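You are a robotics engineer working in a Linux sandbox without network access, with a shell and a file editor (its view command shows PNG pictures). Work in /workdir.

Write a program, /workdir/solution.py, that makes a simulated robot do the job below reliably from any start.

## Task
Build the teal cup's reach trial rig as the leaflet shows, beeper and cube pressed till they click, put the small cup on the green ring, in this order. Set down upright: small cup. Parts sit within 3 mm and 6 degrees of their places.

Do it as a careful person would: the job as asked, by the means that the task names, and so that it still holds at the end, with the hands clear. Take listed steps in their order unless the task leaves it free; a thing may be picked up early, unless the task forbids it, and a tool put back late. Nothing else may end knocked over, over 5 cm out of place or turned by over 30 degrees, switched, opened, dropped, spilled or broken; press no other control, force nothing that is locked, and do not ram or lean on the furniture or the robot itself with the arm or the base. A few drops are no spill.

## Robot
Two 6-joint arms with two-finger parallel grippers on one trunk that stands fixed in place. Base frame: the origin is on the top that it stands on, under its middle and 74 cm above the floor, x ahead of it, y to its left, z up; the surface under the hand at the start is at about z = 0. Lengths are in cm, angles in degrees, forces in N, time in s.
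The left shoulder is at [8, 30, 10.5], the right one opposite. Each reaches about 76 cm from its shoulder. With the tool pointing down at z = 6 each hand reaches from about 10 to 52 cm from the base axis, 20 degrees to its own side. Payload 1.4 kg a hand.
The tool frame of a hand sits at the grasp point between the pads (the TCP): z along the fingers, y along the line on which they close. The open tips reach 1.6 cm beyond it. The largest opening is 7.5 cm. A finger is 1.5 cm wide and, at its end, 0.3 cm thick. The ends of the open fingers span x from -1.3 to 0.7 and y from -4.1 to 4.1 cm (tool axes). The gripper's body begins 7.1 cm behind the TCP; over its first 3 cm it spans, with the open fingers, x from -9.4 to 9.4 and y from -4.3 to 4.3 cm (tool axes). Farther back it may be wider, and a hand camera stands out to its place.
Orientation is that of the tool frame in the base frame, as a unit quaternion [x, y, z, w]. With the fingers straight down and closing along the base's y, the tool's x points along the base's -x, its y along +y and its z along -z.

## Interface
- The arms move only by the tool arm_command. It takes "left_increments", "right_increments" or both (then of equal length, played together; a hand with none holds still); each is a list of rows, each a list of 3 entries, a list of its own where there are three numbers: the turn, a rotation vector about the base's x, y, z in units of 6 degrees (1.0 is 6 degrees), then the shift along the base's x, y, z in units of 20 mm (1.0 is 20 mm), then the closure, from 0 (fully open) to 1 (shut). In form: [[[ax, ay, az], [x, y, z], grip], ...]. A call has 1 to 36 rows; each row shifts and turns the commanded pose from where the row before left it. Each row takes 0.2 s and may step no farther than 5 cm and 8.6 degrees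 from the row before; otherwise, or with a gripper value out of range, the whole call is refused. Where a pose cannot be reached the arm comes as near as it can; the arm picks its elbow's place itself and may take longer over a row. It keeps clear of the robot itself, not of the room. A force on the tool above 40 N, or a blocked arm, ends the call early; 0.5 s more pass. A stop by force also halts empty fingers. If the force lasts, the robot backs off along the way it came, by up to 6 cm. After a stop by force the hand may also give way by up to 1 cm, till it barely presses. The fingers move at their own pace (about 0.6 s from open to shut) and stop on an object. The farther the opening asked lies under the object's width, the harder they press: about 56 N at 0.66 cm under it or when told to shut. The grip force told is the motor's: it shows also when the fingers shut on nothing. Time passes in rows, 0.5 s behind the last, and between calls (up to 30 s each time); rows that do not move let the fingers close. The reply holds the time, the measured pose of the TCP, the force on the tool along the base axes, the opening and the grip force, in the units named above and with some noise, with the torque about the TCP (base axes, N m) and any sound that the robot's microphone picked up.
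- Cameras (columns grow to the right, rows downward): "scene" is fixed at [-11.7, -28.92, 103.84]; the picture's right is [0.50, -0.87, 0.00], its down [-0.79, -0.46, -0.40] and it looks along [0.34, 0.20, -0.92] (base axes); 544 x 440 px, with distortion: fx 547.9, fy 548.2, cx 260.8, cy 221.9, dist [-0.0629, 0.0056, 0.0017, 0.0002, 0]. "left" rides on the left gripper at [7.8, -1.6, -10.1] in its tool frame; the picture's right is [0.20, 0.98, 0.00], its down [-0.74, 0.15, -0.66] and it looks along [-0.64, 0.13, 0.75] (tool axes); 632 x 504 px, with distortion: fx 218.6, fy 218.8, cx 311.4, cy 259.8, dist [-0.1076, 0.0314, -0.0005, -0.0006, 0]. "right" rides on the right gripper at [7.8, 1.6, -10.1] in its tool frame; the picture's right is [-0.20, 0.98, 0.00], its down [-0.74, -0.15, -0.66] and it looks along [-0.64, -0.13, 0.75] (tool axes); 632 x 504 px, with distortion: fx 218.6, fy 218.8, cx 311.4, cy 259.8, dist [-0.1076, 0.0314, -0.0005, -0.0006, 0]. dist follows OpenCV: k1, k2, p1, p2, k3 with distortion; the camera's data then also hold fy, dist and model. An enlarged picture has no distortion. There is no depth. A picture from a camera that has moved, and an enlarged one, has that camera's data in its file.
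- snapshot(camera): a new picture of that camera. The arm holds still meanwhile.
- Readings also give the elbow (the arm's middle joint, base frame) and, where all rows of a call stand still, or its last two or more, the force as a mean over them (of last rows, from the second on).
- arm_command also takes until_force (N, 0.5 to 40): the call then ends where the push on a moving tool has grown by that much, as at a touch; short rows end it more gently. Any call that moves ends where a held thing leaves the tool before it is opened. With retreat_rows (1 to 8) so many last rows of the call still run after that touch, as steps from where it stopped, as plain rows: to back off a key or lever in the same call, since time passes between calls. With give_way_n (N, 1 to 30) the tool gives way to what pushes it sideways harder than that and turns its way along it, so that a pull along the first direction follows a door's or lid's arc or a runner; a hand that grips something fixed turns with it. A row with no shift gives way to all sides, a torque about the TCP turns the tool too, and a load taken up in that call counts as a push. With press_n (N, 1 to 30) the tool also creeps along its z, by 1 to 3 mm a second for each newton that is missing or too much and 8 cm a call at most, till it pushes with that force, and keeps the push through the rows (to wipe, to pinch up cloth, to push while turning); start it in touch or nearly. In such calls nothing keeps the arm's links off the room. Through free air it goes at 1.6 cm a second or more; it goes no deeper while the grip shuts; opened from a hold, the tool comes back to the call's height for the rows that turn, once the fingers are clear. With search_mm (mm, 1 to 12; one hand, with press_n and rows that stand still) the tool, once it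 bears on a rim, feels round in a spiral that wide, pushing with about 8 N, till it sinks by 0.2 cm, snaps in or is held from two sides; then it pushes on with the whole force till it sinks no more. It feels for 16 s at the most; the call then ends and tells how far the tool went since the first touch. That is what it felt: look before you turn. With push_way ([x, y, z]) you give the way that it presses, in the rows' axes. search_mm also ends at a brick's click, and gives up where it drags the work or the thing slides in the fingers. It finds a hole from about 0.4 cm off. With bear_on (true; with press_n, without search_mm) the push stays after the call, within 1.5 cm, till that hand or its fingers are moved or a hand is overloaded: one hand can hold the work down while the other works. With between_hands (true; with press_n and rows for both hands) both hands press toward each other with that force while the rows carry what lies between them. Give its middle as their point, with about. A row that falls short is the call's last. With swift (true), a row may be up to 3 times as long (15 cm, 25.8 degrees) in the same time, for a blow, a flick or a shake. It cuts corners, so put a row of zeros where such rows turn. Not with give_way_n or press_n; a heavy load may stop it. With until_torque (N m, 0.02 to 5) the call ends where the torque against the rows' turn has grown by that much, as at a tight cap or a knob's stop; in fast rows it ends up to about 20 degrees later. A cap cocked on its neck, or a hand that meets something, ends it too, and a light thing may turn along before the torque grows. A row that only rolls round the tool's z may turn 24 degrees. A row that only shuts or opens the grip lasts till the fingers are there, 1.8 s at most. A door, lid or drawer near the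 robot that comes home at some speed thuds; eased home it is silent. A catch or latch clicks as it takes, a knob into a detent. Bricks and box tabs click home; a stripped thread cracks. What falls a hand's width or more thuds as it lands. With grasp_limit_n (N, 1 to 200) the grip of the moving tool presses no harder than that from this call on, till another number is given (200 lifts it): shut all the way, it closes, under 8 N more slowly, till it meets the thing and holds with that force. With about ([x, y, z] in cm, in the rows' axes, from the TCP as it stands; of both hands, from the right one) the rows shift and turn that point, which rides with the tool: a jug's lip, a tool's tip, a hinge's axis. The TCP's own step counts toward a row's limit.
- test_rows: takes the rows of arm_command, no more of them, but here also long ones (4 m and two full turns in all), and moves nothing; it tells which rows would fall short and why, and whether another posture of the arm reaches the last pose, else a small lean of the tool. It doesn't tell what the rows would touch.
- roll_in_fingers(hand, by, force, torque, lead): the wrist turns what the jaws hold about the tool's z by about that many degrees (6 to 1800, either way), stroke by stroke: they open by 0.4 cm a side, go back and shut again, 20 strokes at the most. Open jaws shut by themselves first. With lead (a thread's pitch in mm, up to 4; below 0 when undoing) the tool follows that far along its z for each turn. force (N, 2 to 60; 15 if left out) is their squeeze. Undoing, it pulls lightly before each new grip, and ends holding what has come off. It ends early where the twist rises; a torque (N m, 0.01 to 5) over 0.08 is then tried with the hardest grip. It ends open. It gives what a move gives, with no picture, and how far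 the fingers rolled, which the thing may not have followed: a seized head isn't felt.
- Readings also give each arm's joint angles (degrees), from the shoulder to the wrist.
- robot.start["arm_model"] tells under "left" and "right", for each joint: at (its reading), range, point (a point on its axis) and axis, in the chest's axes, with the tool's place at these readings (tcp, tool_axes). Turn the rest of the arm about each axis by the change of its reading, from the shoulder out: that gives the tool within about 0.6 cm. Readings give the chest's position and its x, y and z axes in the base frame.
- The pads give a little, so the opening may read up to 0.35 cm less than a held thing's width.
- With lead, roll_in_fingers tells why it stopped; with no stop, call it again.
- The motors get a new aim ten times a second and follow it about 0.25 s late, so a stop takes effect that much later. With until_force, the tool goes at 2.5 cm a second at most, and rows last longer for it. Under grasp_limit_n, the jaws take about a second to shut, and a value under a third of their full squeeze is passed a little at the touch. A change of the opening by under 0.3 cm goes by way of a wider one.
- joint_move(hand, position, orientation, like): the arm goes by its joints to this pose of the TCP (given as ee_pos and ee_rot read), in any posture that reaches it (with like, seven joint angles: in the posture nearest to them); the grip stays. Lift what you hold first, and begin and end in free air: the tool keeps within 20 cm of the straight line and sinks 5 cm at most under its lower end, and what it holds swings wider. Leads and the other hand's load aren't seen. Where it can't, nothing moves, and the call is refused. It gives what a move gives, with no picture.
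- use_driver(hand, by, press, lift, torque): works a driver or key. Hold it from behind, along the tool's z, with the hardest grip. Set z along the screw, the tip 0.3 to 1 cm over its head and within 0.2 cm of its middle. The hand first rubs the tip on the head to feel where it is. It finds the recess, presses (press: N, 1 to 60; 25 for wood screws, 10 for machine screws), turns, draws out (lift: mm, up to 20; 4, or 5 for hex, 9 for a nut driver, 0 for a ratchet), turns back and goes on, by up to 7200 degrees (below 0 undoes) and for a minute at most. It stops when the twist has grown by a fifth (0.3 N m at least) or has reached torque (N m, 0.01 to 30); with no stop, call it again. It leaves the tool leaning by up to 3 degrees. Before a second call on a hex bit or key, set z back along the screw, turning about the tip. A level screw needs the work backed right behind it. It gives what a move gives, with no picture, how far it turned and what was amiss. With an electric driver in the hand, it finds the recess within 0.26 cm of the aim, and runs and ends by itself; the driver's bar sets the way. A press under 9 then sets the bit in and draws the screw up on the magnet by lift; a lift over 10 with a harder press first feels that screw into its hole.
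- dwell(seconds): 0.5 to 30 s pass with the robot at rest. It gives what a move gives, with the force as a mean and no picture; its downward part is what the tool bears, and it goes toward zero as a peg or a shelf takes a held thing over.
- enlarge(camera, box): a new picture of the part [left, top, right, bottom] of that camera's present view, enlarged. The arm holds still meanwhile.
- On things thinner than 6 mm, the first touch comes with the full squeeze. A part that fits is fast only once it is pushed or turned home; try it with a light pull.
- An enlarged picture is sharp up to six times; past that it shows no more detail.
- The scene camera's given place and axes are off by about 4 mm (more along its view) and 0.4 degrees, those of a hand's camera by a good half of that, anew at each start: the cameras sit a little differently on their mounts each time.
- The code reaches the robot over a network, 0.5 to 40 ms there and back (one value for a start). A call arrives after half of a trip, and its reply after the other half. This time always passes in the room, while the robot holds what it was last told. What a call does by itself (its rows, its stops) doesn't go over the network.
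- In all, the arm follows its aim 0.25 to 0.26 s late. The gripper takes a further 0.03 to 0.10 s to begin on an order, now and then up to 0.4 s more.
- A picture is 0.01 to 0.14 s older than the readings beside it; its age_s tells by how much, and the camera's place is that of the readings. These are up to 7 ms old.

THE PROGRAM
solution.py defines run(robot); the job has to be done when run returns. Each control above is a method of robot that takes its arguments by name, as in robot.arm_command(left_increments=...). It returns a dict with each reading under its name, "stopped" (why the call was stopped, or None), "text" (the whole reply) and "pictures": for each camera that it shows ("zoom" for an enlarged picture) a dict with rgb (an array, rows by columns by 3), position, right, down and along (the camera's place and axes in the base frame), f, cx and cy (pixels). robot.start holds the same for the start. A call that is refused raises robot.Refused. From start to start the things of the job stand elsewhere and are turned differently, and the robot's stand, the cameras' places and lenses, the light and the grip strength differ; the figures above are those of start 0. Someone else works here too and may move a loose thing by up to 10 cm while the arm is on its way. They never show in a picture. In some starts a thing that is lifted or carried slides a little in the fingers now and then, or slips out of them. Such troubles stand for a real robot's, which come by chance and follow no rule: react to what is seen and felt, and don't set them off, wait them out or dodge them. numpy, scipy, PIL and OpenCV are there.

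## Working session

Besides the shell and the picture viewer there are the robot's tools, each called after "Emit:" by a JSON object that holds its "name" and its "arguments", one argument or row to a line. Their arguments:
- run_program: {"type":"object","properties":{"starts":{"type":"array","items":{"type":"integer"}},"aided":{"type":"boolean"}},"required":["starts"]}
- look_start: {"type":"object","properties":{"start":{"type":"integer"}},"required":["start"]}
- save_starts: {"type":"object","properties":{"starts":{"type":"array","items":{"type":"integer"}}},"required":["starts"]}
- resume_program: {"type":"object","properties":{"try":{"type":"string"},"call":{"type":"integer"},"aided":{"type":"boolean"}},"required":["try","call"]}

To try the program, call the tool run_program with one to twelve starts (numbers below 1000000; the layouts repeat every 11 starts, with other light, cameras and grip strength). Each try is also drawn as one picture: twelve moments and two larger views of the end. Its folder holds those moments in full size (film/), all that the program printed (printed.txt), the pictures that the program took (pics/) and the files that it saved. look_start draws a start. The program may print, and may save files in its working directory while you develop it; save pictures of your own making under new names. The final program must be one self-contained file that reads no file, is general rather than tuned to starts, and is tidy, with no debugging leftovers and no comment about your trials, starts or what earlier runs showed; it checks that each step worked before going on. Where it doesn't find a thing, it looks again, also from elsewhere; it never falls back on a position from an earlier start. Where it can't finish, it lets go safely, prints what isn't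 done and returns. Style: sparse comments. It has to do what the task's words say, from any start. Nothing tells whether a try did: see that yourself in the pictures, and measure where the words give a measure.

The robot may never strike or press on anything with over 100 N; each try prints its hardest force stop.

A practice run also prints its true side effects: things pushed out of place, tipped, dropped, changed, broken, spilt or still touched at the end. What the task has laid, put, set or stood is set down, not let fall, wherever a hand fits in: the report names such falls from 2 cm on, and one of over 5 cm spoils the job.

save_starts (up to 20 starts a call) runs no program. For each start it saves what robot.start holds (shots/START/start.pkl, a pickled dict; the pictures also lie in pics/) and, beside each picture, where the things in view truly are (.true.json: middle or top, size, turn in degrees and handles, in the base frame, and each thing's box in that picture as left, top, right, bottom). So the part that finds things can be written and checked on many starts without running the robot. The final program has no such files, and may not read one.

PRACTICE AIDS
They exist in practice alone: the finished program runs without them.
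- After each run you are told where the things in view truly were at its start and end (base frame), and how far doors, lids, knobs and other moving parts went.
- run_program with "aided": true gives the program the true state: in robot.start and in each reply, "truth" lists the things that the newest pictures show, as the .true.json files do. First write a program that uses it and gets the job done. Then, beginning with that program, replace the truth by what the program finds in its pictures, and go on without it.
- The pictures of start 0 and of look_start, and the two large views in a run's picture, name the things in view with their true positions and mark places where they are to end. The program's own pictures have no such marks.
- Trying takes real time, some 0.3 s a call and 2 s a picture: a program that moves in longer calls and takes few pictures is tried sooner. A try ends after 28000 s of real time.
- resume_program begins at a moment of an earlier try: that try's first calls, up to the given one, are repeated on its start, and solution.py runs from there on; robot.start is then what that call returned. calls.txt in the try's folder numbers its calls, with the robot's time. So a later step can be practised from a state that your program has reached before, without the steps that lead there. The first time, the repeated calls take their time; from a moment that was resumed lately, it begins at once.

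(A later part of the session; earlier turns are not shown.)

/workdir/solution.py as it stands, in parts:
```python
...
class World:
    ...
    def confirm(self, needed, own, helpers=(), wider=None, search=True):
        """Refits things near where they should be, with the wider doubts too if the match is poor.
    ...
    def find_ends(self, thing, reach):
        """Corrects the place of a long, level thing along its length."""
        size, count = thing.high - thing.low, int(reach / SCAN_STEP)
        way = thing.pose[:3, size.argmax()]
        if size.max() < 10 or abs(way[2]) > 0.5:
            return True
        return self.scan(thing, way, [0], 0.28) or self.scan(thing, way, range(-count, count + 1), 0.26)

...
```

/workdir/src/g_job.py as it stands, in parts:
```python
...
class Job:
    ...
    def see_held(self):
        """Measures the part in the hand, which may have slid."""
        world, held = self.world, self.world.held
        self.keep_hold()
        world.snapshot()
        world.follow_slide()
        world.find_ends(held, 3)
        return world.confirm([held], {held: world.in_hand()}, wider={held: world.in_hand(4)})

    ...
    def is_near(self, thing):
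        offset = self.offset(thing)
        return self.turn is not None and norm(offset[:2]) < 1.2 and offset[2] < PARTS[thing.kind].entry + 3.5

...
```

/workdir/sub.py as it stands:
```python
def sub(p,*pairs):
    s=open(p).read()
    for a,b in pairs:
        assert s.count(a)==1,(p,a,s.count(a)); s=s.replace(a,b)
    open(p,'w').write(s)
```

```bash
cd /workdir && cat src/c_vision.py; cat debug.py inject.py stat.py sec.sh
```

```text
# ---------------------------------------------------------------- fitting shapes to pictures

class View:
    """A picture with its lens. The pose that goes with it is kept apart, since it is estimated."""

    def __init__(self, picture):
        self.rgb = np.asarray(picture["rgb"], np.float32)
        self.tones = tone(cv2.GaussianBlur(self.rgb, (0, 0), 0.6))
        self.size = np.array(self.rgb.shape[1::-1])
        self.focal = np.array([picture["f"], picture.get("fy") or picture["f"]], float)
        self.centre = np.array([picture["cx"], picture["cy"]], float)
        self.dist = np.zeros(5) if picture.get("dist") is None else np.asarray(picture["dist"], float)
        self.told = frame(picture["position"])
        axes = np.array([picture["right"], picture["down"], picture["along"]], float).T
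        self.told[:3, :3] = Rotation.from_matrix(axes).as_matrix()

    def project(self, local):
        xy = local[..., :2] / np.maximum(local[..., 2:], 0.2)
        x, y = xy[..., 0], xy[..., 1]
        k1, k2, p1, p2, k3 = self.dist
        r2 = np.minimum(x * x + y * y, 6.0)
        radial = 1 + r2 * (k1 + r2 * (k2 + r2 * k3))
        bent = np.stack([x * radial + 2 * p1 * x * y + p2 * (r2 + 2 * x * x),
                         y * radial + p1 * (r2 + 2 * y * y) + 2 * p2 * x * y], -1)
        return bent * self.focal + self.centre

    def inside(self, local, border=4):
        pixels = self.project(local)
        return (local[..., 2] > 2) & (pixels > border).all(-1) & (pixels < self.size - 1 - border).all(-1)


class Outline:
    """Points on the visible edges of some things in one view, with the change of tone to be expected across each."""

    def __init__(self, view, camera, things, fitted, gap=7.0):
        self.view = view
        eye, to_camera = camera[:3, 3], inverse(camera)
        parts = []
        for k in fitted:
            thing = things[k]
            step = np.clip(gap * norm(thing.centre - eye) / view.focal[0], 0.15, thing.radius / 4)
            local_eye = apply(inverse(thing.pose), eye)
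            edges = [e for solid in thing.solids for e in solid.edges(local_eye, step)]
            local = np.vstack([e[0] for e in edges])
            parts.append((local, apply(thing.pose, local), np.vstack([e[1] for e in edges]) @ thing.pose[:3, :3].T,
                          np.full(len(local), k)))
        local, points, tangents, owner = (np.concatenate(p) for p in zip(*parts))
        reach = norm(points - eye)
        rays = (points - eye) / reach[:, None]
        across = np.cross(rays, tangents)
        keep = view.inside(apply(to_camera, points)) & (norm(across) > 0.15)
        keep[keep] = cast(things, eye, rays[keep])[0] > reach[keep] - 0.06
        local, points, tangents, owner, rays = local[keep], points[keep], tangents[keep], owner[keep], rays[keep]
        across = across[keep] / norm(across[keep])[:, None]
        depth, material, normal, _ = zip(*(cast(things, eye, rays + s * across / view.focal[0]) for s in (-1, 1)))
        shade = [np.c_[0.27 * (np.maximum(n[:, 2], 0) - 1), np.zeros((len(n), 2))] for n in normal]
        change = TONES[material[1]] + shade[1] - TONES[material[0]] - shade[0]
        same = material[0] == material[1]
        crease = ((normal[0] * normal[1]).sum(1) < 0.5) | (np.abs(depth[0] - depth[1]) > 0.6)
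        unsigned = norm(change) < 0.15
        keep = (~same | crease) & (material[0] != MATERIAL["hand"]) & (material[1] != MATERIAL["hand"])
        keep &= ~unsigned | (material[0] == MATERIAL["metal"]) | (material[1] == MATERIAL["metal"])
        change[unsigned] = [0.2, 0, 0]
        self.local, self.owner, self.change, self.unsigned = local[keep], owner[keep], change[keep], unsigned[keep]
        mirror = [(m == MATERIAL["metal"]) & (n[:, 2] < 0.5) for m, n in zip(material, normal)]
        self.dimming = ((1.0 * mirror[0] - mirror[1]) * ~np.isin(material, [MATERIAL["slot"], MATERIAL["dark"]]).any(0))[keep]
        self.weight = np.where(same, 0.35, np.clip(norm(change) / 0.45, 0.35, 1.0))[keep]
        seen = apply(to_camera, points[keep])
        pixels = view.project(seen)
        along = view.project(seen + 0.01 * tangents[keep] @ camera[:3, :3]) - pixels
        self.along = along / norm(along)[:, None]
        self.normal = self.along[:, ::-1] * [-1, 1]
        side = view.project(seen + 0.01 * across[keep] @ camera[:3, :3]) - pixels
        self.normal *= np.sign((side * self.normal).sum(1))[:, None]
        self.locate(camera, things)

    def locate(self, camera, things):
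        """Pixels of the points, and how they move with the points."""
        self.points = np.zeros_like(self.local)
        for k in np.unique(self.owner):
            self.points[self.owner == k] = apply(things[k].pose, self.local[self.owner == k])
        seen = apply(inverse(camera), self.points)
        self.pixels = self.view.project(seen)
        self.slope = np.stack([self.view.project(seen + 1e-3 * axis) - self.pixels for axis in camera[:3, :3]], -1) / 1e-3

    def strips(self, image, reach, sideways):
        offsets = np.arange(-reach, reach + 1)
        at = (self.pixels[:, None, None] + sideways[:, None, None] * self.along[:, None, None]
              + offsets[:, None] * self.normal[:, None, None]).astype(np.float32)
        flat = at.reshape(-1, len(offsets), 2)
        rows = [cv2.remap(image, part, None, cv2.INTER_LINEAR, borderMode=cv2.BORDER_REPLICATE)
                for part in np.array_split(flat, len(flat) // 30000 + 1)]
        return np.concatenate(rows).reshape(at.shape[:3] + (3,))

    def response(self, strips):
        """How well each place on the strips shows the expected edge: 1 is its full contrast.

        Upright metal may mirror the table, and then it only dims it.
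        """
        step = strips[..., 3:, :] - strips[..., :-3, :]
        step = (step[..., 1:, :] + step[..., :-1, :]) / 2
        size = norm(self.change)[:, None, None]
        match = np.einsum("nabc,nc->nab", step, self.change.astype(np.float32)) / size
        match[self.unsigned] = np.abs(match[self.unsigned])
        stray = np.sqrt(np.maximum((step ** 2).sum(-1) - match ** 2, 0))
        dimming = self.dimming[:, None, None]
        return np.maximum((match - 0.35 * stray) / size, np.where(dimming, dimming * step[..., 0] / 0.35, -1))

    def field(self, reach):
        """Edge evidence around each point, for trying many poses at once."""
        self.stride = max(3, reach // 6)
        sideways = np.arange(-(reach // self.stride), reach // self.stride + 1) * float(self.stride)
        response = self.response(self.strips(self.view.tones, reach + 2, sideways))
        crest = response >= maximum_filter1d(response, 3, axis=-1)
        return (np.clip((response - 0.1) / 0.35, 0, 1) * crest).astype(np.float32)

    def match(self, reach):
        """Picks the likeliest edge across each point, to a fraction of a pixel."""
        sideways = np.array([-1.5, 0.0, 1.5])
        response = self.response(self.strips(self.view.tones, reach + 4, sideways).mean(1, keepdims=True))[:, 0]
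        offsets = np.arange(-reach - 2, reach + 3)
        crest = (response >= maximum_filter1d(response, 3, axis=-1)) & (np.abs(offsets) <= reach)
        merit = np.clip(response - 0.1, 0, 0.7) * crest * np.exp(-(offsets / (reach + 1.0)) ** 2)
        best, rows = np.clip(merit.argmax(1), 2, len(offsets) - 3), np.arange(len(merit))
        self.quality = np.clip((response[rows, best] - 0.12) / 0.25, 0, 1) * (merit.max(1) > 0)
        raw = self.strips(self.view.rgb, reach + 4, sideways).mean(1)
        around = raw[rows[:, None], best[:, None] + np.arange(5 + 2) - 1]
        direction = around[:, 5] - around[:, 1]
        rise = np.einsum("nkc,nc->nk", np.diff(around, axis=1), direction)
        rise = np.maximum(rise - 0.3 * rise.max(1, keepdims=True), 0) + 1e-6
        fine = (rise * (np.arange(6) - 2.5)).sum(1) / rise.sum(1)
        self.target = self.pixels + (offsets[best] + fine)[:, None] * self.normal

    def error(self):
        return ((self.target - self.pixels) * self.normal).sum(1)

    def agreement(self):
        return self.quality * np.exp(-(self.error() / 1.5) ** 2)


class Fit:
    """Adjusts a camera's pose and the poses of things until their edges lie on those in the camera's pictures.

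    shared maps "camera" and some things to 6 x n matrices: their twists for n common errors of one sigma.
    own maps things to such matrices, or just sigmas, for errors of their own.
    Things that are not in used only hide others.
    """

    def __init__(self, views, camera, things, used, shared, own):
        self.views, self.things = views, things
        self.used = [k for k, thing in enumerate(things) if thing in used]
        self.first = {"camera": camera, **{thing: thing.pose for thing in things}}
        own = {key: np.diag(m) if m.ndim == 1 else m for key, m in own.items()}
        own = {key: m[:, m.any(0)] for key, m in own.items()}
        self.common = start = max([m.shape[1] for m in shared.values()], default=0)
        size = start + sum(m.shape[1] for m in own.values())
        self.doubt = {key: np.zeros((6, size)) for key in {**shared, **own}}
        for key, matrix in shared.items():
            self.doubt[key][:, :self.common] = matrix
        for key, matrix in own.items():
            self.doubt[key][:, start:start + matrix.shape[1]] = matrix
            start += matrix.shape[1]
        self.found, self.information = [], np.eye(size)
        self.set(np.zeros(size))

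    def set(self, state):
        self.state = state
        moved = {key: nudged(pose, self.doubt[key] @ state) if key in self.doubt else pose for key, pose in self.first.items()}
        self.camera = moved["camera"]
        for thing in self.things:
            by = thing.carrier
            thing.pose = moved[thing] if by not in moved else moved[by] @ inverse(self.first[by]) @ moved[thing]

    def undo(self):
        self.set(0 * self.state)

    def jacobian(self, outline, direction):
        pull = np.einsum("ni,nij->nj", direction, outline.slope)
        J = np.zeros((len(pull), len(self.state)))
        for key, matrix in self.doubt.items():
            along = np.array([key in (thing, thing.carrier) for thing in self.things])[outline.owner]
            rows, pivot, sign = (~along, self.camera[:3, 3], -1) if key == "camera" else (along, key.place, 1)
            J[rows] += sign * np.c_[pull[rows], np.cross(outline.points[rows] - pivot, pull[rows])] @ matrix
        return J

    def search(self, tries=3000):
        """A particle search over all that is in doubt, in the first view."""
        outline = Outline(self.views[0], self.camera, self.things, self.used, 10.0)
        if len(outline.owner) < 8:
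            return self
        across, along = (self.jacobian(outline, d) for d in (outline.normal, outline.along))
        sigma = np.percentile(norm(across), 80)
        _, effect, basis = np.linalg.svd(across, full_matrices=False)
        basis = basis[:max(1, (effect > 0.3 * len(across) ** 0.5).sum())]
        across, along = ((J @ basis.T).astype(np.float32) for J in (across, along))
        reach = int(np.clip(3 * sigma + 3, 6, 70))
        field = outline.field(reach)
        rows = np.arange(len(field)) * field[0].size
        random = np.random.default_rng(1)
        states = random.normal(size=(tries, len(basis))) * 1.2
        states[0] = 0
        scale = 0.4
        while True:
            slack = max(1.0, sigma * scale * 0.7)
            pooled = cv2.GaussianBlur(maximum_filter1d(field, 2 * int(round(slack)) + 1, axis=-1).reshape(-1, field.shape[2]),
                                      (2 * int(slack) + 1, 1), 0).ravel()
            moves = states.astype(np.float32)
            i = np.clip(np.rint(moves @ along.T / outline.stride) + field.shape[1] // 2, 0, field.shape[1] - 1)
            j = np.clip(np.rint(moves @ across.T) + reach, 0, 2 * reach)
            score = pooled[rows + (i * field.shape[2] + j).astype(int)] @ outline.weight / outline.weight.sum()
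            order = np.argsort(0.002 * (states ** 2).sum(1) - score)
            if sigma * scale < 0.7:
                break
            elite = states[order[:tries // 30]]
            states = np.repeat(elite, 20, axis=0)
            states = np.vstack([elite, states + random.normal(size=states.shape) * scale * random.uniform(0.3, 1, (len(states), 1))])
            scale *= 0.65
        self.set(self.state + states[order[0]] @ basis)
        return self

    def refine(self, reaches=(6, 4, 3, 2)):
        for reach in reaches:
            outlines = (Outline(view, self.camera, self.things, self.used) for view in self.views)
            self.found = [outline for outline in outlines if len(outline.owner)]
            for outline in self.found:
                outline.match(reach)
            for _ in range(4):
                information, gradient = np.eye(len(self.state)), -self.state
                for outline in self.found:
                    J, error = self.jacobian(outline, outline.normal), outline.error()
                    weight = 0.5 * outline.weight * outline.quality / (1 + (error / (0.3 * reach)) ** 2) ** 1.5
                    information = information + J.T @ (J * weight[:, None])
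                    gradient = gradient + J.T @ (weight * error)
                self.information = information
                self.set(self.state + np.linalg.solve(information, gradient))
                for outline in self.found:
                    outline.locate(self.camera, self.things)
        return self

    def support(self, thing, taken=None):
        """The share of a thing's expected edges that the pictures show, and how many were expected.

        Edges near the pixels in the tree taken don't count, since they would show without the thing too.
        """
        total = agreed = 0.0
        for outline in self.found:
            rows = outline.owner == self.things.index(thing)
            if taken:
                rows &= taken.query(outline.pixels)[0] > 3
            total += outline.weight[rows].sum()
            agreed += (outline.weight * outline.agreement())[rows].sum()
        return agreed / max(total, 1e-6), total

    def support_along(self, way):
        """That share for the edges that tell a place along some way: those that run with it look alike at any."""
        total, agreed = 10.0, 0.0
        for outline in self.found:
            motion = outline.slope @ way
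            weight = outline.weight * (np.abs((motion * outline.normal).sum(1)) / norm(motion) + 0.05)
            total, agreed = total + weight.sum(), agreed + weight @ outline.agreement()
        return agreed / total


def surface_marks(things):
    """Points spread over the visible faces of things, with their normals, materials and weights."""
    middle = np.mean([thing.centre for thing in things], axis=0)
    random, found = np.random.default_rng(2), []
    for way in ((0, 0.1, 1), (1, 0, 0.7), (-1, 0, 0.7), (0, 1, 0.7), (0, -1, 0.7)):
< truncated lines 270-312 >
... + np.roll(extremes, 1, axis=1)) / 2


def likely_poses(view, camera, maps, things, low, high, count):
    """Scored moves between low and high (x, y, height, two tilts, yaw) that best match a group of things to the paint maps.

    A single thing's paint must also end at its outline.
    """
    points, normals, paints = surface_marks(things)
    random, first, n = np.random.default_rng(3), things[0], len(points)
    marks = np.vstack([points, apply(first.pose, first.corners)]).astype(np.float32)
    kinds = (paints[:, None] == np.unique(paints)).astype(np.float32)
    any_paint = maps[np.unique(paints)].max(0)

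    def moves(states):
        turned = nudged(np.eye(4), states * [0, 0, 0, 0, 0, DEG])
        return nudged(turned @ frame(first.centre), states * [1, 1, 1, DEG, DEG, 0]) @ frame(-first.centre)

    def cells(pixels):
        return tuple(np.clip(pixels, 0, view.size - 1).astype(int).T[::-1].swapaxes(1, 2))

    def score(states):
        poses = (inverse(camera) @ moves(states)).astype(np.float32)
        turned = np.swapaxes(poses[:, :3, :3], 1, 2)
        seen = marks @ turned + poses[:, None, :3, 3]
        pixels, inside = view.project(seen), view.inside(seen, 1)
        facing = np.clip(-3 * (normals.astype(np.float32) @ turned * seen[:, :n]).sum(-1) / norm(seen[:, :n]), 0, 1)
        match = np.where(inside[:, :n], maps[(paints, *cells(pixels[:, :n]))], 0.15) * facing
        weight = 1 / (facing @ kinds + 6)
        total = (match @ kinds * weight).sum(1) / ((facing @ kinds * weight).sum(1) + 0.1)
        if len(things) == 1:
            around = surroundings(pixels[:, n:], 1.5 + 0.25 * view.focal[0] / norm(seen[:, 0]))
            total *= 1 - 0.6 * any_paint[cells(around)].mean(1)
        return total

    states = random.uniform(low * [1, 1, 1, 0, 0, 1], high * [1, 1, 1, 0, 0, 1], (20000, 6))
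    scores = np.concatenate([score(part) for part in np.array_split(states, 8)])
    for step in (1.2, 0.8, 0.5, 0.3, 0.3, 0.2, 0.15):
        best = np.argsort(-scores)[:300]
        tried = np.clip(states[best, None] + random.normal(size=(len(best), 12, 6)) * step * [1, 1, 0, 8, 8, 15], low, high)
        tried[:, 0] = states[best]
        results = (score(tried.reshape(-1, 6)) - 3e-4 * norm(tried[..., 3:5]).ravel() ** 2).reshape(len(best), -1)
        states, scores = tried[np.arange(len(best)), results.argmax(1)], results.max(1)
    chosen = []
    for k in np.argsort(-scores):
        if len(chosen) < count and scores[k] > 0.25 and all(norm(states[k, :2] - states[j, :2]) > 2 for j in chosen):
            chosen.append(k)
    return zip(scores[chosen], moves(states[chosen]))


# ================= DEBUG (not part of the final program)
import pickle, time, traceback, sys
np.set_printoptions(precision=2, suppress=True, linewidth=200)
LOG = []; STATE = dict(n=0, call=0, truth=None, job=None, pic=0)
def _draw(fit, k):
    v = fit.views[k]; im = v.rgb[:, :, ::-1].astype('u1').copy()
    for o in fit.found:
        if o.view is v:
            good = (o.quality > 0.3) & (np.abs(o.error()) < 1.2)
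            for p, g in zip(o.pixels, good):
                cv2.circle(im, tuple(np.rint(p * 16).astype(int)), 14, (0, 255, 0) if g else (255, 0, 255), -1, cv2.LINE_AA, 4)
    return im
SEEN = {}
def _truth(out):
    STATE['truth'] = out['truth']; job = STATE['job']; held = job and job.world.held
    names = dict(base='trial base', post='slotted post', screen='orange screen', rail='top rail', cube='marker cube', beeper='blue beeper', cup='small cup')
    for t in out['truth']:
        if 'centre' not in t: continue
        c = np.array(t['centre']); old = SEEN.setdefault(t['name'], [])
        if held and names[held.kind] == t['name']: STATE['was'] = t['name'], STATE['call']
        recent = STATE.get('was', (0, 0))[0] == t['name'] and STATE['call'] - STATE['was'][1] < 4
        if not recent and len(old) > (t['name'] == 'slotted post') and min(norm(c - o) for o in old) > 0.45: print('   !! MOVED', STATE['call'], t['name'], old[-1], '->', c, t.get('yaw'), t.get('tilt'))
        old.append(c)
class Spy:
    def __init__(s, r): s.r = r; s.start = r.start; s.Refused = r.Refused
    def __getattr__(s, name):
        f = getattr(s.r, name)
        def g(**kw):
            out = f(**kw); STATE['call'] += 1
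            if out.get('truth'): _truth(out)
            if 'right_contact_force' in out: STATE['reply'] = out
            LOG.append((name, kw, {k: v for k, v in out.items() if k != 'pictures'}))
            extra = [l for l in out.get('text', '').split('\n') if l and not l.startswith(('time', 'left', 'right', 'chest', 'taken')) and 'times; it has' not in l]
            if extra or out.get('stopped'): print('   !!', STATE['call'], name, out.get('stopped'), extra)
            return out
        return g
def _wrap(cls, name, after, before=None):
    f = getattr(cls, name)
    def g(s, *a, **k):
        pre = before(s, *a, **k) if before else None
        out = f(s, *a, **k); after(s, out, pre, *a, **k); return out
    setattr(cls, name, g)
def _rel(job):
    t = job.world.held
    if not t: return ''
    job.world.carry(); S = job.seat(t); d = apply(inverse(S), t.place)
    tw = twist_between(S, t.pose)
    return f'rel {d} tilt {t.pose[:2, 2] / DEG} yaw {wrap(yaw_of(t.pose) - yaw_of(S), PARTS[t.kind].period):.1f}' if norm(d[:2]) < 2 else ''
def _cmd(s, out, pre, aims, *a, **k):
    LOG.append(('state', s.aim.copy(), s.q.copy(), s.bias.copy(), pre))
    if VERBOSE: print(f'    [{STATE["call"]}] {sys._getframe(3).f_code.co_name if sys._getframe(2).f_code.co_name=="follow" else sys._getframe(2).f_code.co_name} at {s.now[:3,3]} lead {s.aim - s.q} F {np.array(STATE['reply']['right_contact_force'])} w {s.opening} {_rel(STATE["job"])}')
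_wrap(Arm, 'command', _cmd, lambda s, *a, **k: (s.aim.copy(), s.q.copy()))
def _refine(s, out, pre, *a, **k):
    if STATE.get('quiet'): return
    STATE['n'] += 1
    txt = ' '.join(f'{s.things[k].name}:{s.support(s.things[k])[0]:.2f}/{s.support(s.things[k])[1]:.0f}' for k in s.used)
    tw = twist_between(s.first['camera'], s.camera)
    print(f'  fit{STATE["n"]} [{STATE["call"]}] v{len(s.views)} {txt} dcam {tw[:3]} {tw[3:] / DEG}')
    cv2.imwrite(f'fit{STATE["n"]:03d}.jpg', _draw(s, len(s.views) - 1))
_wrap(Fit, 'refine', _refine)
def _accept(s, out, pre, fit):
    if s.held and norm(twist_between(pre, s.grip) / spread(0.45, 4)) > 1: print('   !! SLID', s.held.name, twist_between(pre, s.grip) / spread(1, 1))
    if s.held: print('     grip', s.grip[:3, 3], 'd', twist_between(pre, s.grip) / spread(1, 1), _rel(STATE['job']))
_wrap(World, 'accept', _accept, lambda s, fit: s.grip)
def _snap(s, out, pre):
    a = s.arm; LOG.append(('world', STATE['call'], dict(q=a.q.copy(), error=a.error.copy(), cov=s.covariance.copy(), eye=s.eye, opening=a.opening, grip=s.grip, held=s.held and s.held.name,
        things={n: (t.pose, getattr(t.carrier, 'name', t.carrier)) for n, t in s.things.items()})))
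_wrap(World, 'snapshot', _snap)
def _say(tag):
    def f(s, *a, **k): print(f'== {tag} {a[0].name if a else ""} call {STATE["call"]} t={STATE["reply"]["time"]} cpu={time.process_time():.0f}')
    return f
def _placed(s, out, pre, t):
    S = s.seat(t); print('   placed', t.name, apply(inverse(S), t.place), t.pose[:2, 2] / DEG, 'err', s.arm.error[:10])
    if t.name.split()[0] == STOP_AFTER and (t.kind != 'post' or all(s.things[n].carrier is s.things['base'] for n in s.sockets)): raise SystemExit
_wrap(Job, 'pick', lambda *a, **k: None, _say('pick')); _wrap(Job, 'place', lambda *a, **k: None, _say('place')); _wrap(Job, 'mount', _placed)
_wrap(Job, 'insert', lambda s, out, pre, *a: print('   inserted', out))
_wrap(Job, 'set_down', lambda s, out, pre, *a: print('   inserted', out))
_wrap(Job, 'recover', lambda *a, **k: None, lambda s: print('   !! recover', STATE['call']))
_wrap(Job, 'look_at', lambda *a, **k: None, lambda s, *a: print('   !! look_at', STATE['call']) if s.sockets else None)
def _slide(s, out, pre):
    STATE['quiet'] = False; d = norm(s.grip[:3, 3] - pre[:3, 3])
    if d > 0.1: print('   !! SCAN', STATE['call'], s.held.name, round(d, 1))
_wrap(World, 'follow_slide', _slide, lambda s: (STATE.update(quiet=True), s.grip)[1])
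def _ends(s, out, pre, t, reach):
    STATE['quiet'] = False; d = norm(t.place - pre)
    if d > 0.1 or not out: print('   !! ENDS', STATE['call'], t.name, reach, out, round(d, 1))
_wrap(World, 'find_ends', _ends, lambda s, t, r: (STATE.update(quiet=True), s.carry(), t.place.copy())[2])
_wrap(Job, 'find', lambda *a, **k: None, lambda s, t: print('   !! find', t.name))
def _surveyed(s, *a, **k): print({n: (t.place.round(1).tolist(), round(yaw_of(t.pose))) for n, t in s.things.items()})
_wrap(Job, 'survey', _surveyed)
_wrap(Job, 'choose_grasp', lambda s, out, pre, t: print('   grasp yaw', round(np.arctan2(-(t.pose @ out)[0, 1], (t.pose @ out)[1, 1]) / DEG), 'lean', round(-np.arcsin(out[2, 0]) / DEG)))
_wrap(Job, '__init__', lambda s, *a, **k: STATE.update(job=s))
_run = run
def run(robot):
    out = sys.stdout; sys.stdout = open('debug.txt', 'w'); end = 'OK'
    try: _run(Spy(robot))
    except SystemExit: pass
    except Exception as e: traceback.print_exc(file=sys.stdout); end = repr(e)
    finally:
        pickle.dump((LOG, {k: v for k, v in robot.start.items() if k != 'pictures'}), open('log.pkl', 'wb'))
        sys.stdout.close(); sys.stdout = out; print(end, ''.join(l[:120] for l in open('debug.txt') if ('!!' in l or 'Setback' in l or l.startswith(('Stopped', 'Not in'))) and 'heard: snap' not in l and 'look_at' not in l and 'recover' not in l and 'SCAN' not in l and 'left the fingers' not in l)[:900])

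# ================= FAULT INJECTION (practice only)
_rng = np.random.default_rng(); _count = {}
def _drop(s, thing):
    arm, world = s.arm, s.world
    a, b = thing.place.copy(), s.things['base'].place
    for _ in range(600):
        p = a + _rng.uniform(0.2, 1.2) * (b - a) + _rng.normal(size=3) * 3
        p[2] = world.ground(p) + _rng.uniform(1.5, 3.5) + 1.0
        T = arm.now @ frame(s.tip); yaw = np.arctan2(-T[0, 1], T[1, 1]) / DEG + _rng.normal() * 20
        tilt = _rng.uniform(*TILTS.get(thing.kind, (10, 30) if thing.kind == 'post' else (45, 85)))
        pose = frame(p, yaw) @ tool_frame((0, 0, 0), 0, -np.arcsin(inverse(world.grip)[2, 0]) / DEG + tilt * _rng.choice([1, -1])) @ frame(-apply(world.grip, thing.middle))
        pose = raised(pose, thing.middle[2] * np.cos(tilt * DEG))
        q, cost = s.planner.rate(pose[None], 7.5)
        if cost[0] < 0.6 and pose[2, 2] < -0.35: break
    else: raise Trouble('no drop pose')
    s.travel(q[0]); print('   !! DROP', thing.name, STATE['call'], p.round(1), round(tilt))
    arm.jaws(7.5); arm.straight(raised(arm.now, 5)); arm.jaws(0); s.turn = None
_place = Job.place
def place(s, thing):
    k = _count[thing.kind] = _count.get(thing.kind, 0) + 1
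    if k <= DROPS.get(thing.kind, 0):
        _drop(s, thing); s.keep_hold()
    _place(s, thing)
Job.place = place
def scatter(s):
    s.park_left_arm(); s.survey(); s.assign_sockets(); s.scout(s.things['beeper'])
    s.things['rail'].pose0 = None; _seat = s.seat; s.seat = lambda t: s.things['base'].pose @ frame((0, 0, 6)) if t.kind == 'cube' else _seat(t)
    for name in ('beeper', 'cube', *s.sockets, 'cup'):
        t = s.things[name]
        try:
            s.pick(t); _drop(s, t); s.recover(); s.arm.jaws(6)
            for rank in (0, 1): s.look_at(t.centre, rank); s.world.take_bearings(t); print('   !! DATA', STATE['call'], name)
            u = _true(t)
            if u:
                t.pose = frame((*u[0][:2], 0)); s.look_at(np.array(u[0]), 0); s.world.take_bearings(t); print('   !! DATA', STATE['call'], name)
                s.world.enlarge(np.array(u[0]) + 1.0 * t.radius * np.vstack([np.eye(3), -np.eye(3)]))
                if s.world.seek(t): print('   !! SEEK', t.centre.round(1), round(tilt_of(t.pose)), 'true', u)
                else: print('   !! NOSEEK true', u)
        except (Trouble, Lost) as e: 
            print('   !! FAIL', e); s.recover()
            if s.world.held: s.put_down(*s.origin)
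if DROPS.get('scatter'): Job.build = scatter
def _true(t):
    names = dict(post='slotted post', screen='orange screen', rail='top rail', cube='marker cube', beeper='blue beeper', cup='small cup')
    c = [u for u in STATE['truth'] or [] if u['name'] == names[t.kind]]
    if not c: return None
    u = min(c, key=lambda u: norm(np.array(u['centre']) - t.centre)); return u['centre'], u.get('yaw'), u.get('tilt')
_wrap(Job, 'examine', lambda s, out, pre, t: print('   !! EXAM', STATE['call'], t.name, t.centre.round(1), round(tilt_of(t.pose)), t.strayed, 'true', _true(t)))
_wrap(Job, 'choose_righting', lambda s, out, pre, t: print('   !! RIGHT', round(-np.arcsin((t.pose @ out[0])[2, 0]) / DEG), '>', round(-np.arcsin((out[1] @ out[0])[2, 0]) / DEG), 'at', out[1][:3, 3].round(), 'tilt', round(tilt_of(out[1]))))
if DROPS.get('shift'):
    _pick = Job.pick; _shifted = set()
    def pick(s, t):
        if t.name not in _shifted and t.kind in DROPS['shift'].split():
            _shifted.add(t.name)
            for _ in range(300):
                a = _rng.uniform(0, 2 * np.pi); d = _rng.uniform(2, 9.5) * np.array([np.cos(a), np.sin(a), 0]); yaw = _rng.uniform(-15, 15)
                if t.kind == 'screen': d, yaw = t.pose[:3, 0] * _rng.uniform(1, 4) * _rng.choice([-1, 1]), 0
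                if t.kind == 'rail': d, yaw = t.pose[:3, 0] * _rng.uniform(1, 9) * _rng.choice([-1, 1]) + t.pose[:3, 1] * _rng.normal(), yaw / 4
                new = frame(t.place + d, yaw_of(t.pose) + yaw); P = apply(new, hull_points(t))
                free = all(norm(P[:, None, :2] - apply(o.pose, hull_points(o))[:, :2]).min() > 1.2 for o in s.things.values() if o is not t and (o.kind != 'board' or t.kind == 'cup'))
                if free and s.world.ground(new[:3, 3]) == s.world.ground(t.place) and 12 < new[0, 3] < 34: break
            print('   !! SHIFT', t.name, d.round(1), round(yaw)); t.pose = new
        _pick(s, t)
    Job.pick = pick
import sys,re,glob
for d in sorted(sum((glob.glob('/workdir/runs/'+a+'*') for a in sys.argv[1:]),[])):
    f=d+'/debug.txt'
    try: T=open(f).read()
    except: T=open(d+'/printed.txt').read()
    out=[]
    for sec in T.split('== ')[1:]:
        if sec.startswith('place'):
            name=sec.split(' call')[0][6:]; m=re.search(r'placed [a-z]+ ?\d? ?\[([^\]]*)\]',sec)
            z=float(m.group(1).split()[2]) if m else float('nan')
            out.append(f"{name[:4]}:v{len(re.findall(r'fit.* v2',sec))}n{sec.count('] nudge')}i{sec.count('inserted')}{'s' if 'snap' in sec else ''}/{z:.2f}")
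    print(d.split('/')[-1],' '.join(out))
#!/bin/bash
# sec.sh run from to
sed -n "/== $2/,/== $3/p" /workdir/runs/$1/debug.txt | grep -v '^     grip.*XX' | sed 's/ lead \[[^]]*\]//; s/ dcam.*//; s/ [a-z]*\( [12]\)\?:[0-9.]*\/[0-9]\b//g; s/ err .*//; s/  */ /g; s/\[ /[/g; s/ at \[[^]]*\]//; s/grip \[[^]]*\] d \[[^]]*\]/ ->/; s/beeper:[^ ]* //; s/ w [0-9.]* / /' | cut -c1-130
```

```bash
cd /workdir && python3 - <<'E'
from sub import sub
sub('src/g_job.py', ("""        world.find_ends(held, 3)
        return world.confirm([held]""", """        if not self.is_near(held):
            world.find_ends(held, 3)
        return world.confirm([held]"""))
E
./build.sh debug none; awk '{ if (length($0) > 130) c++ } END {print c" lines > 130"}' solution.py; cat src/*.py | awk '{ if (length($0) > 120) c++; if (length($0)>m) m=length($0) } END {print c" lines > 120, max "m}'; sed -n 262,316p src/c_vision.py
```

```text
1939 solution.py
19 lines > 130
44 lines > 120, max 136
        return agreed / total


def surface_marks(things):
    """Points spread over the visible faces of things, with their normals, materials and weights."""
    middle = np.mean([thing.centre for thing in things], axis=0)
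    random, found = np.random.default_rng(2), []
    for way in ((0, 0.1, 1), (1, 0, 0.7), (-1, 0, 0.7), (0, 1, 0.7), (0, -1, 0.7)):
        eye = middle + 40 * np.array(way)
        aims = np.vstack([apply(t.pose, random.uniform(t.low, t.high, (900, 3))) for t in things]) - eye
        rays = aims / norm(aims)[:, None]
        distance, material, normal, owner = cast(things, eye, rays)
        found.append(np.c_[eye + distance[:, None] * rays, normal, material][owner >= 0])
    found = random.permutation(np.vstack(found))
    plain = [m for m in np.unique(found[:, 6]) if m not in (MATERIAL["slot"], MATERIAL["lining"])]
    kinds = [m for m in plain if (found[:, 6] == m).mean() > 0.03]
    found = np.vstack([found[found[:, 6] == m][:120 // max(3, len(kinds))] for m in kinds])
    return found[:, :3], found[:, 3:6], found[:, 6].astype(int)


def paint_maps(view, camera, known, beneath):
    """How likely each pixel is to show each paint, judged against the table.

    Known things are left blank; those that may lie beneath others, only in their own paints.
    """
    grid = np.stack(np.meshgrid(np.arange(10, 42), np.arange(-70, 25), [0]), -1).reshape(-1, 3)
    seen = apply(inverse(camera), grid)
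    column, row = view.project(seen[view.inside(seen)]).astype(int).T
    table = view.tones[row, column]
    table = table[(table[:, 2] > 0.25) & (table[:, 0] > np.percentile(table[:, 0], 40))] if len(table) > 50 else []
    tones = view.tones + (TONES[MATERIAL["wood"]] - np.median(table, axis=0) if len(table) > 20 else 0)
    leeway = [0.3, 0.16, 0.16] + np.abs(TONES) * [0, 0.15, 0.15]
    odds = np.stack([1 / (1 + (((tones - t) / w) ** 2).sum(-1)) ** 2 for t, w in zip(TONES, leeway)])
    maps = (odds / odds.max(0) * np.minimum(1, 6 * np.sqrt(odds))).astype(np.float32)
    streaks = cv2.morphologyEx(tones[..., 0].astype(np.float32), cv2.MORPH_GRADIENT, np.ones((7, 7)))
    grey = maps[[MATERIAL[name] for name in ("white", "metal", "plate", "slot")]].max(0)
    maps[MATERIAL["metal"]] = grey * np.clip(streaks / 0.2, 0.15, 1)
    for thing, solid in ((thing, solid) for thing in known + beneath for solid in thing.solids):
        corners = apply(inverse(camera) @ thing.pose, solid.corners)
        if (corners[:, 2] > 1).all():
            for k in range(len(maps)) if thing in known else [solid.material]:
                cv2.fillConvexPoly(maps[k], cv2.convexHull(view.project(corners).astype(np.int32)), 0.15)
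    return maps


def surroundings(pixels, gap):
    """Points all round stacks of pixels, that far outside their convex hulls."""
    angles = np.arange(12) * np.pi / 6
    ways = np.c_[np.cos(angles), np.sin(angles)].astype(np.float32)
    extremes = np.take_along_axis(pixels, (pixels @ ways.T).argmax(1)[..., None], 1) + gap[:, None, None] * ways
    return (extremes + np.roll(extremes, 1, axis=1)) / 2


def likely_poses(view, camera, maps, things, low, high, count):
    """Scored moves between low and high (x, y, height, two tilts, yaw) that best match a group of things to the paint maps.
```

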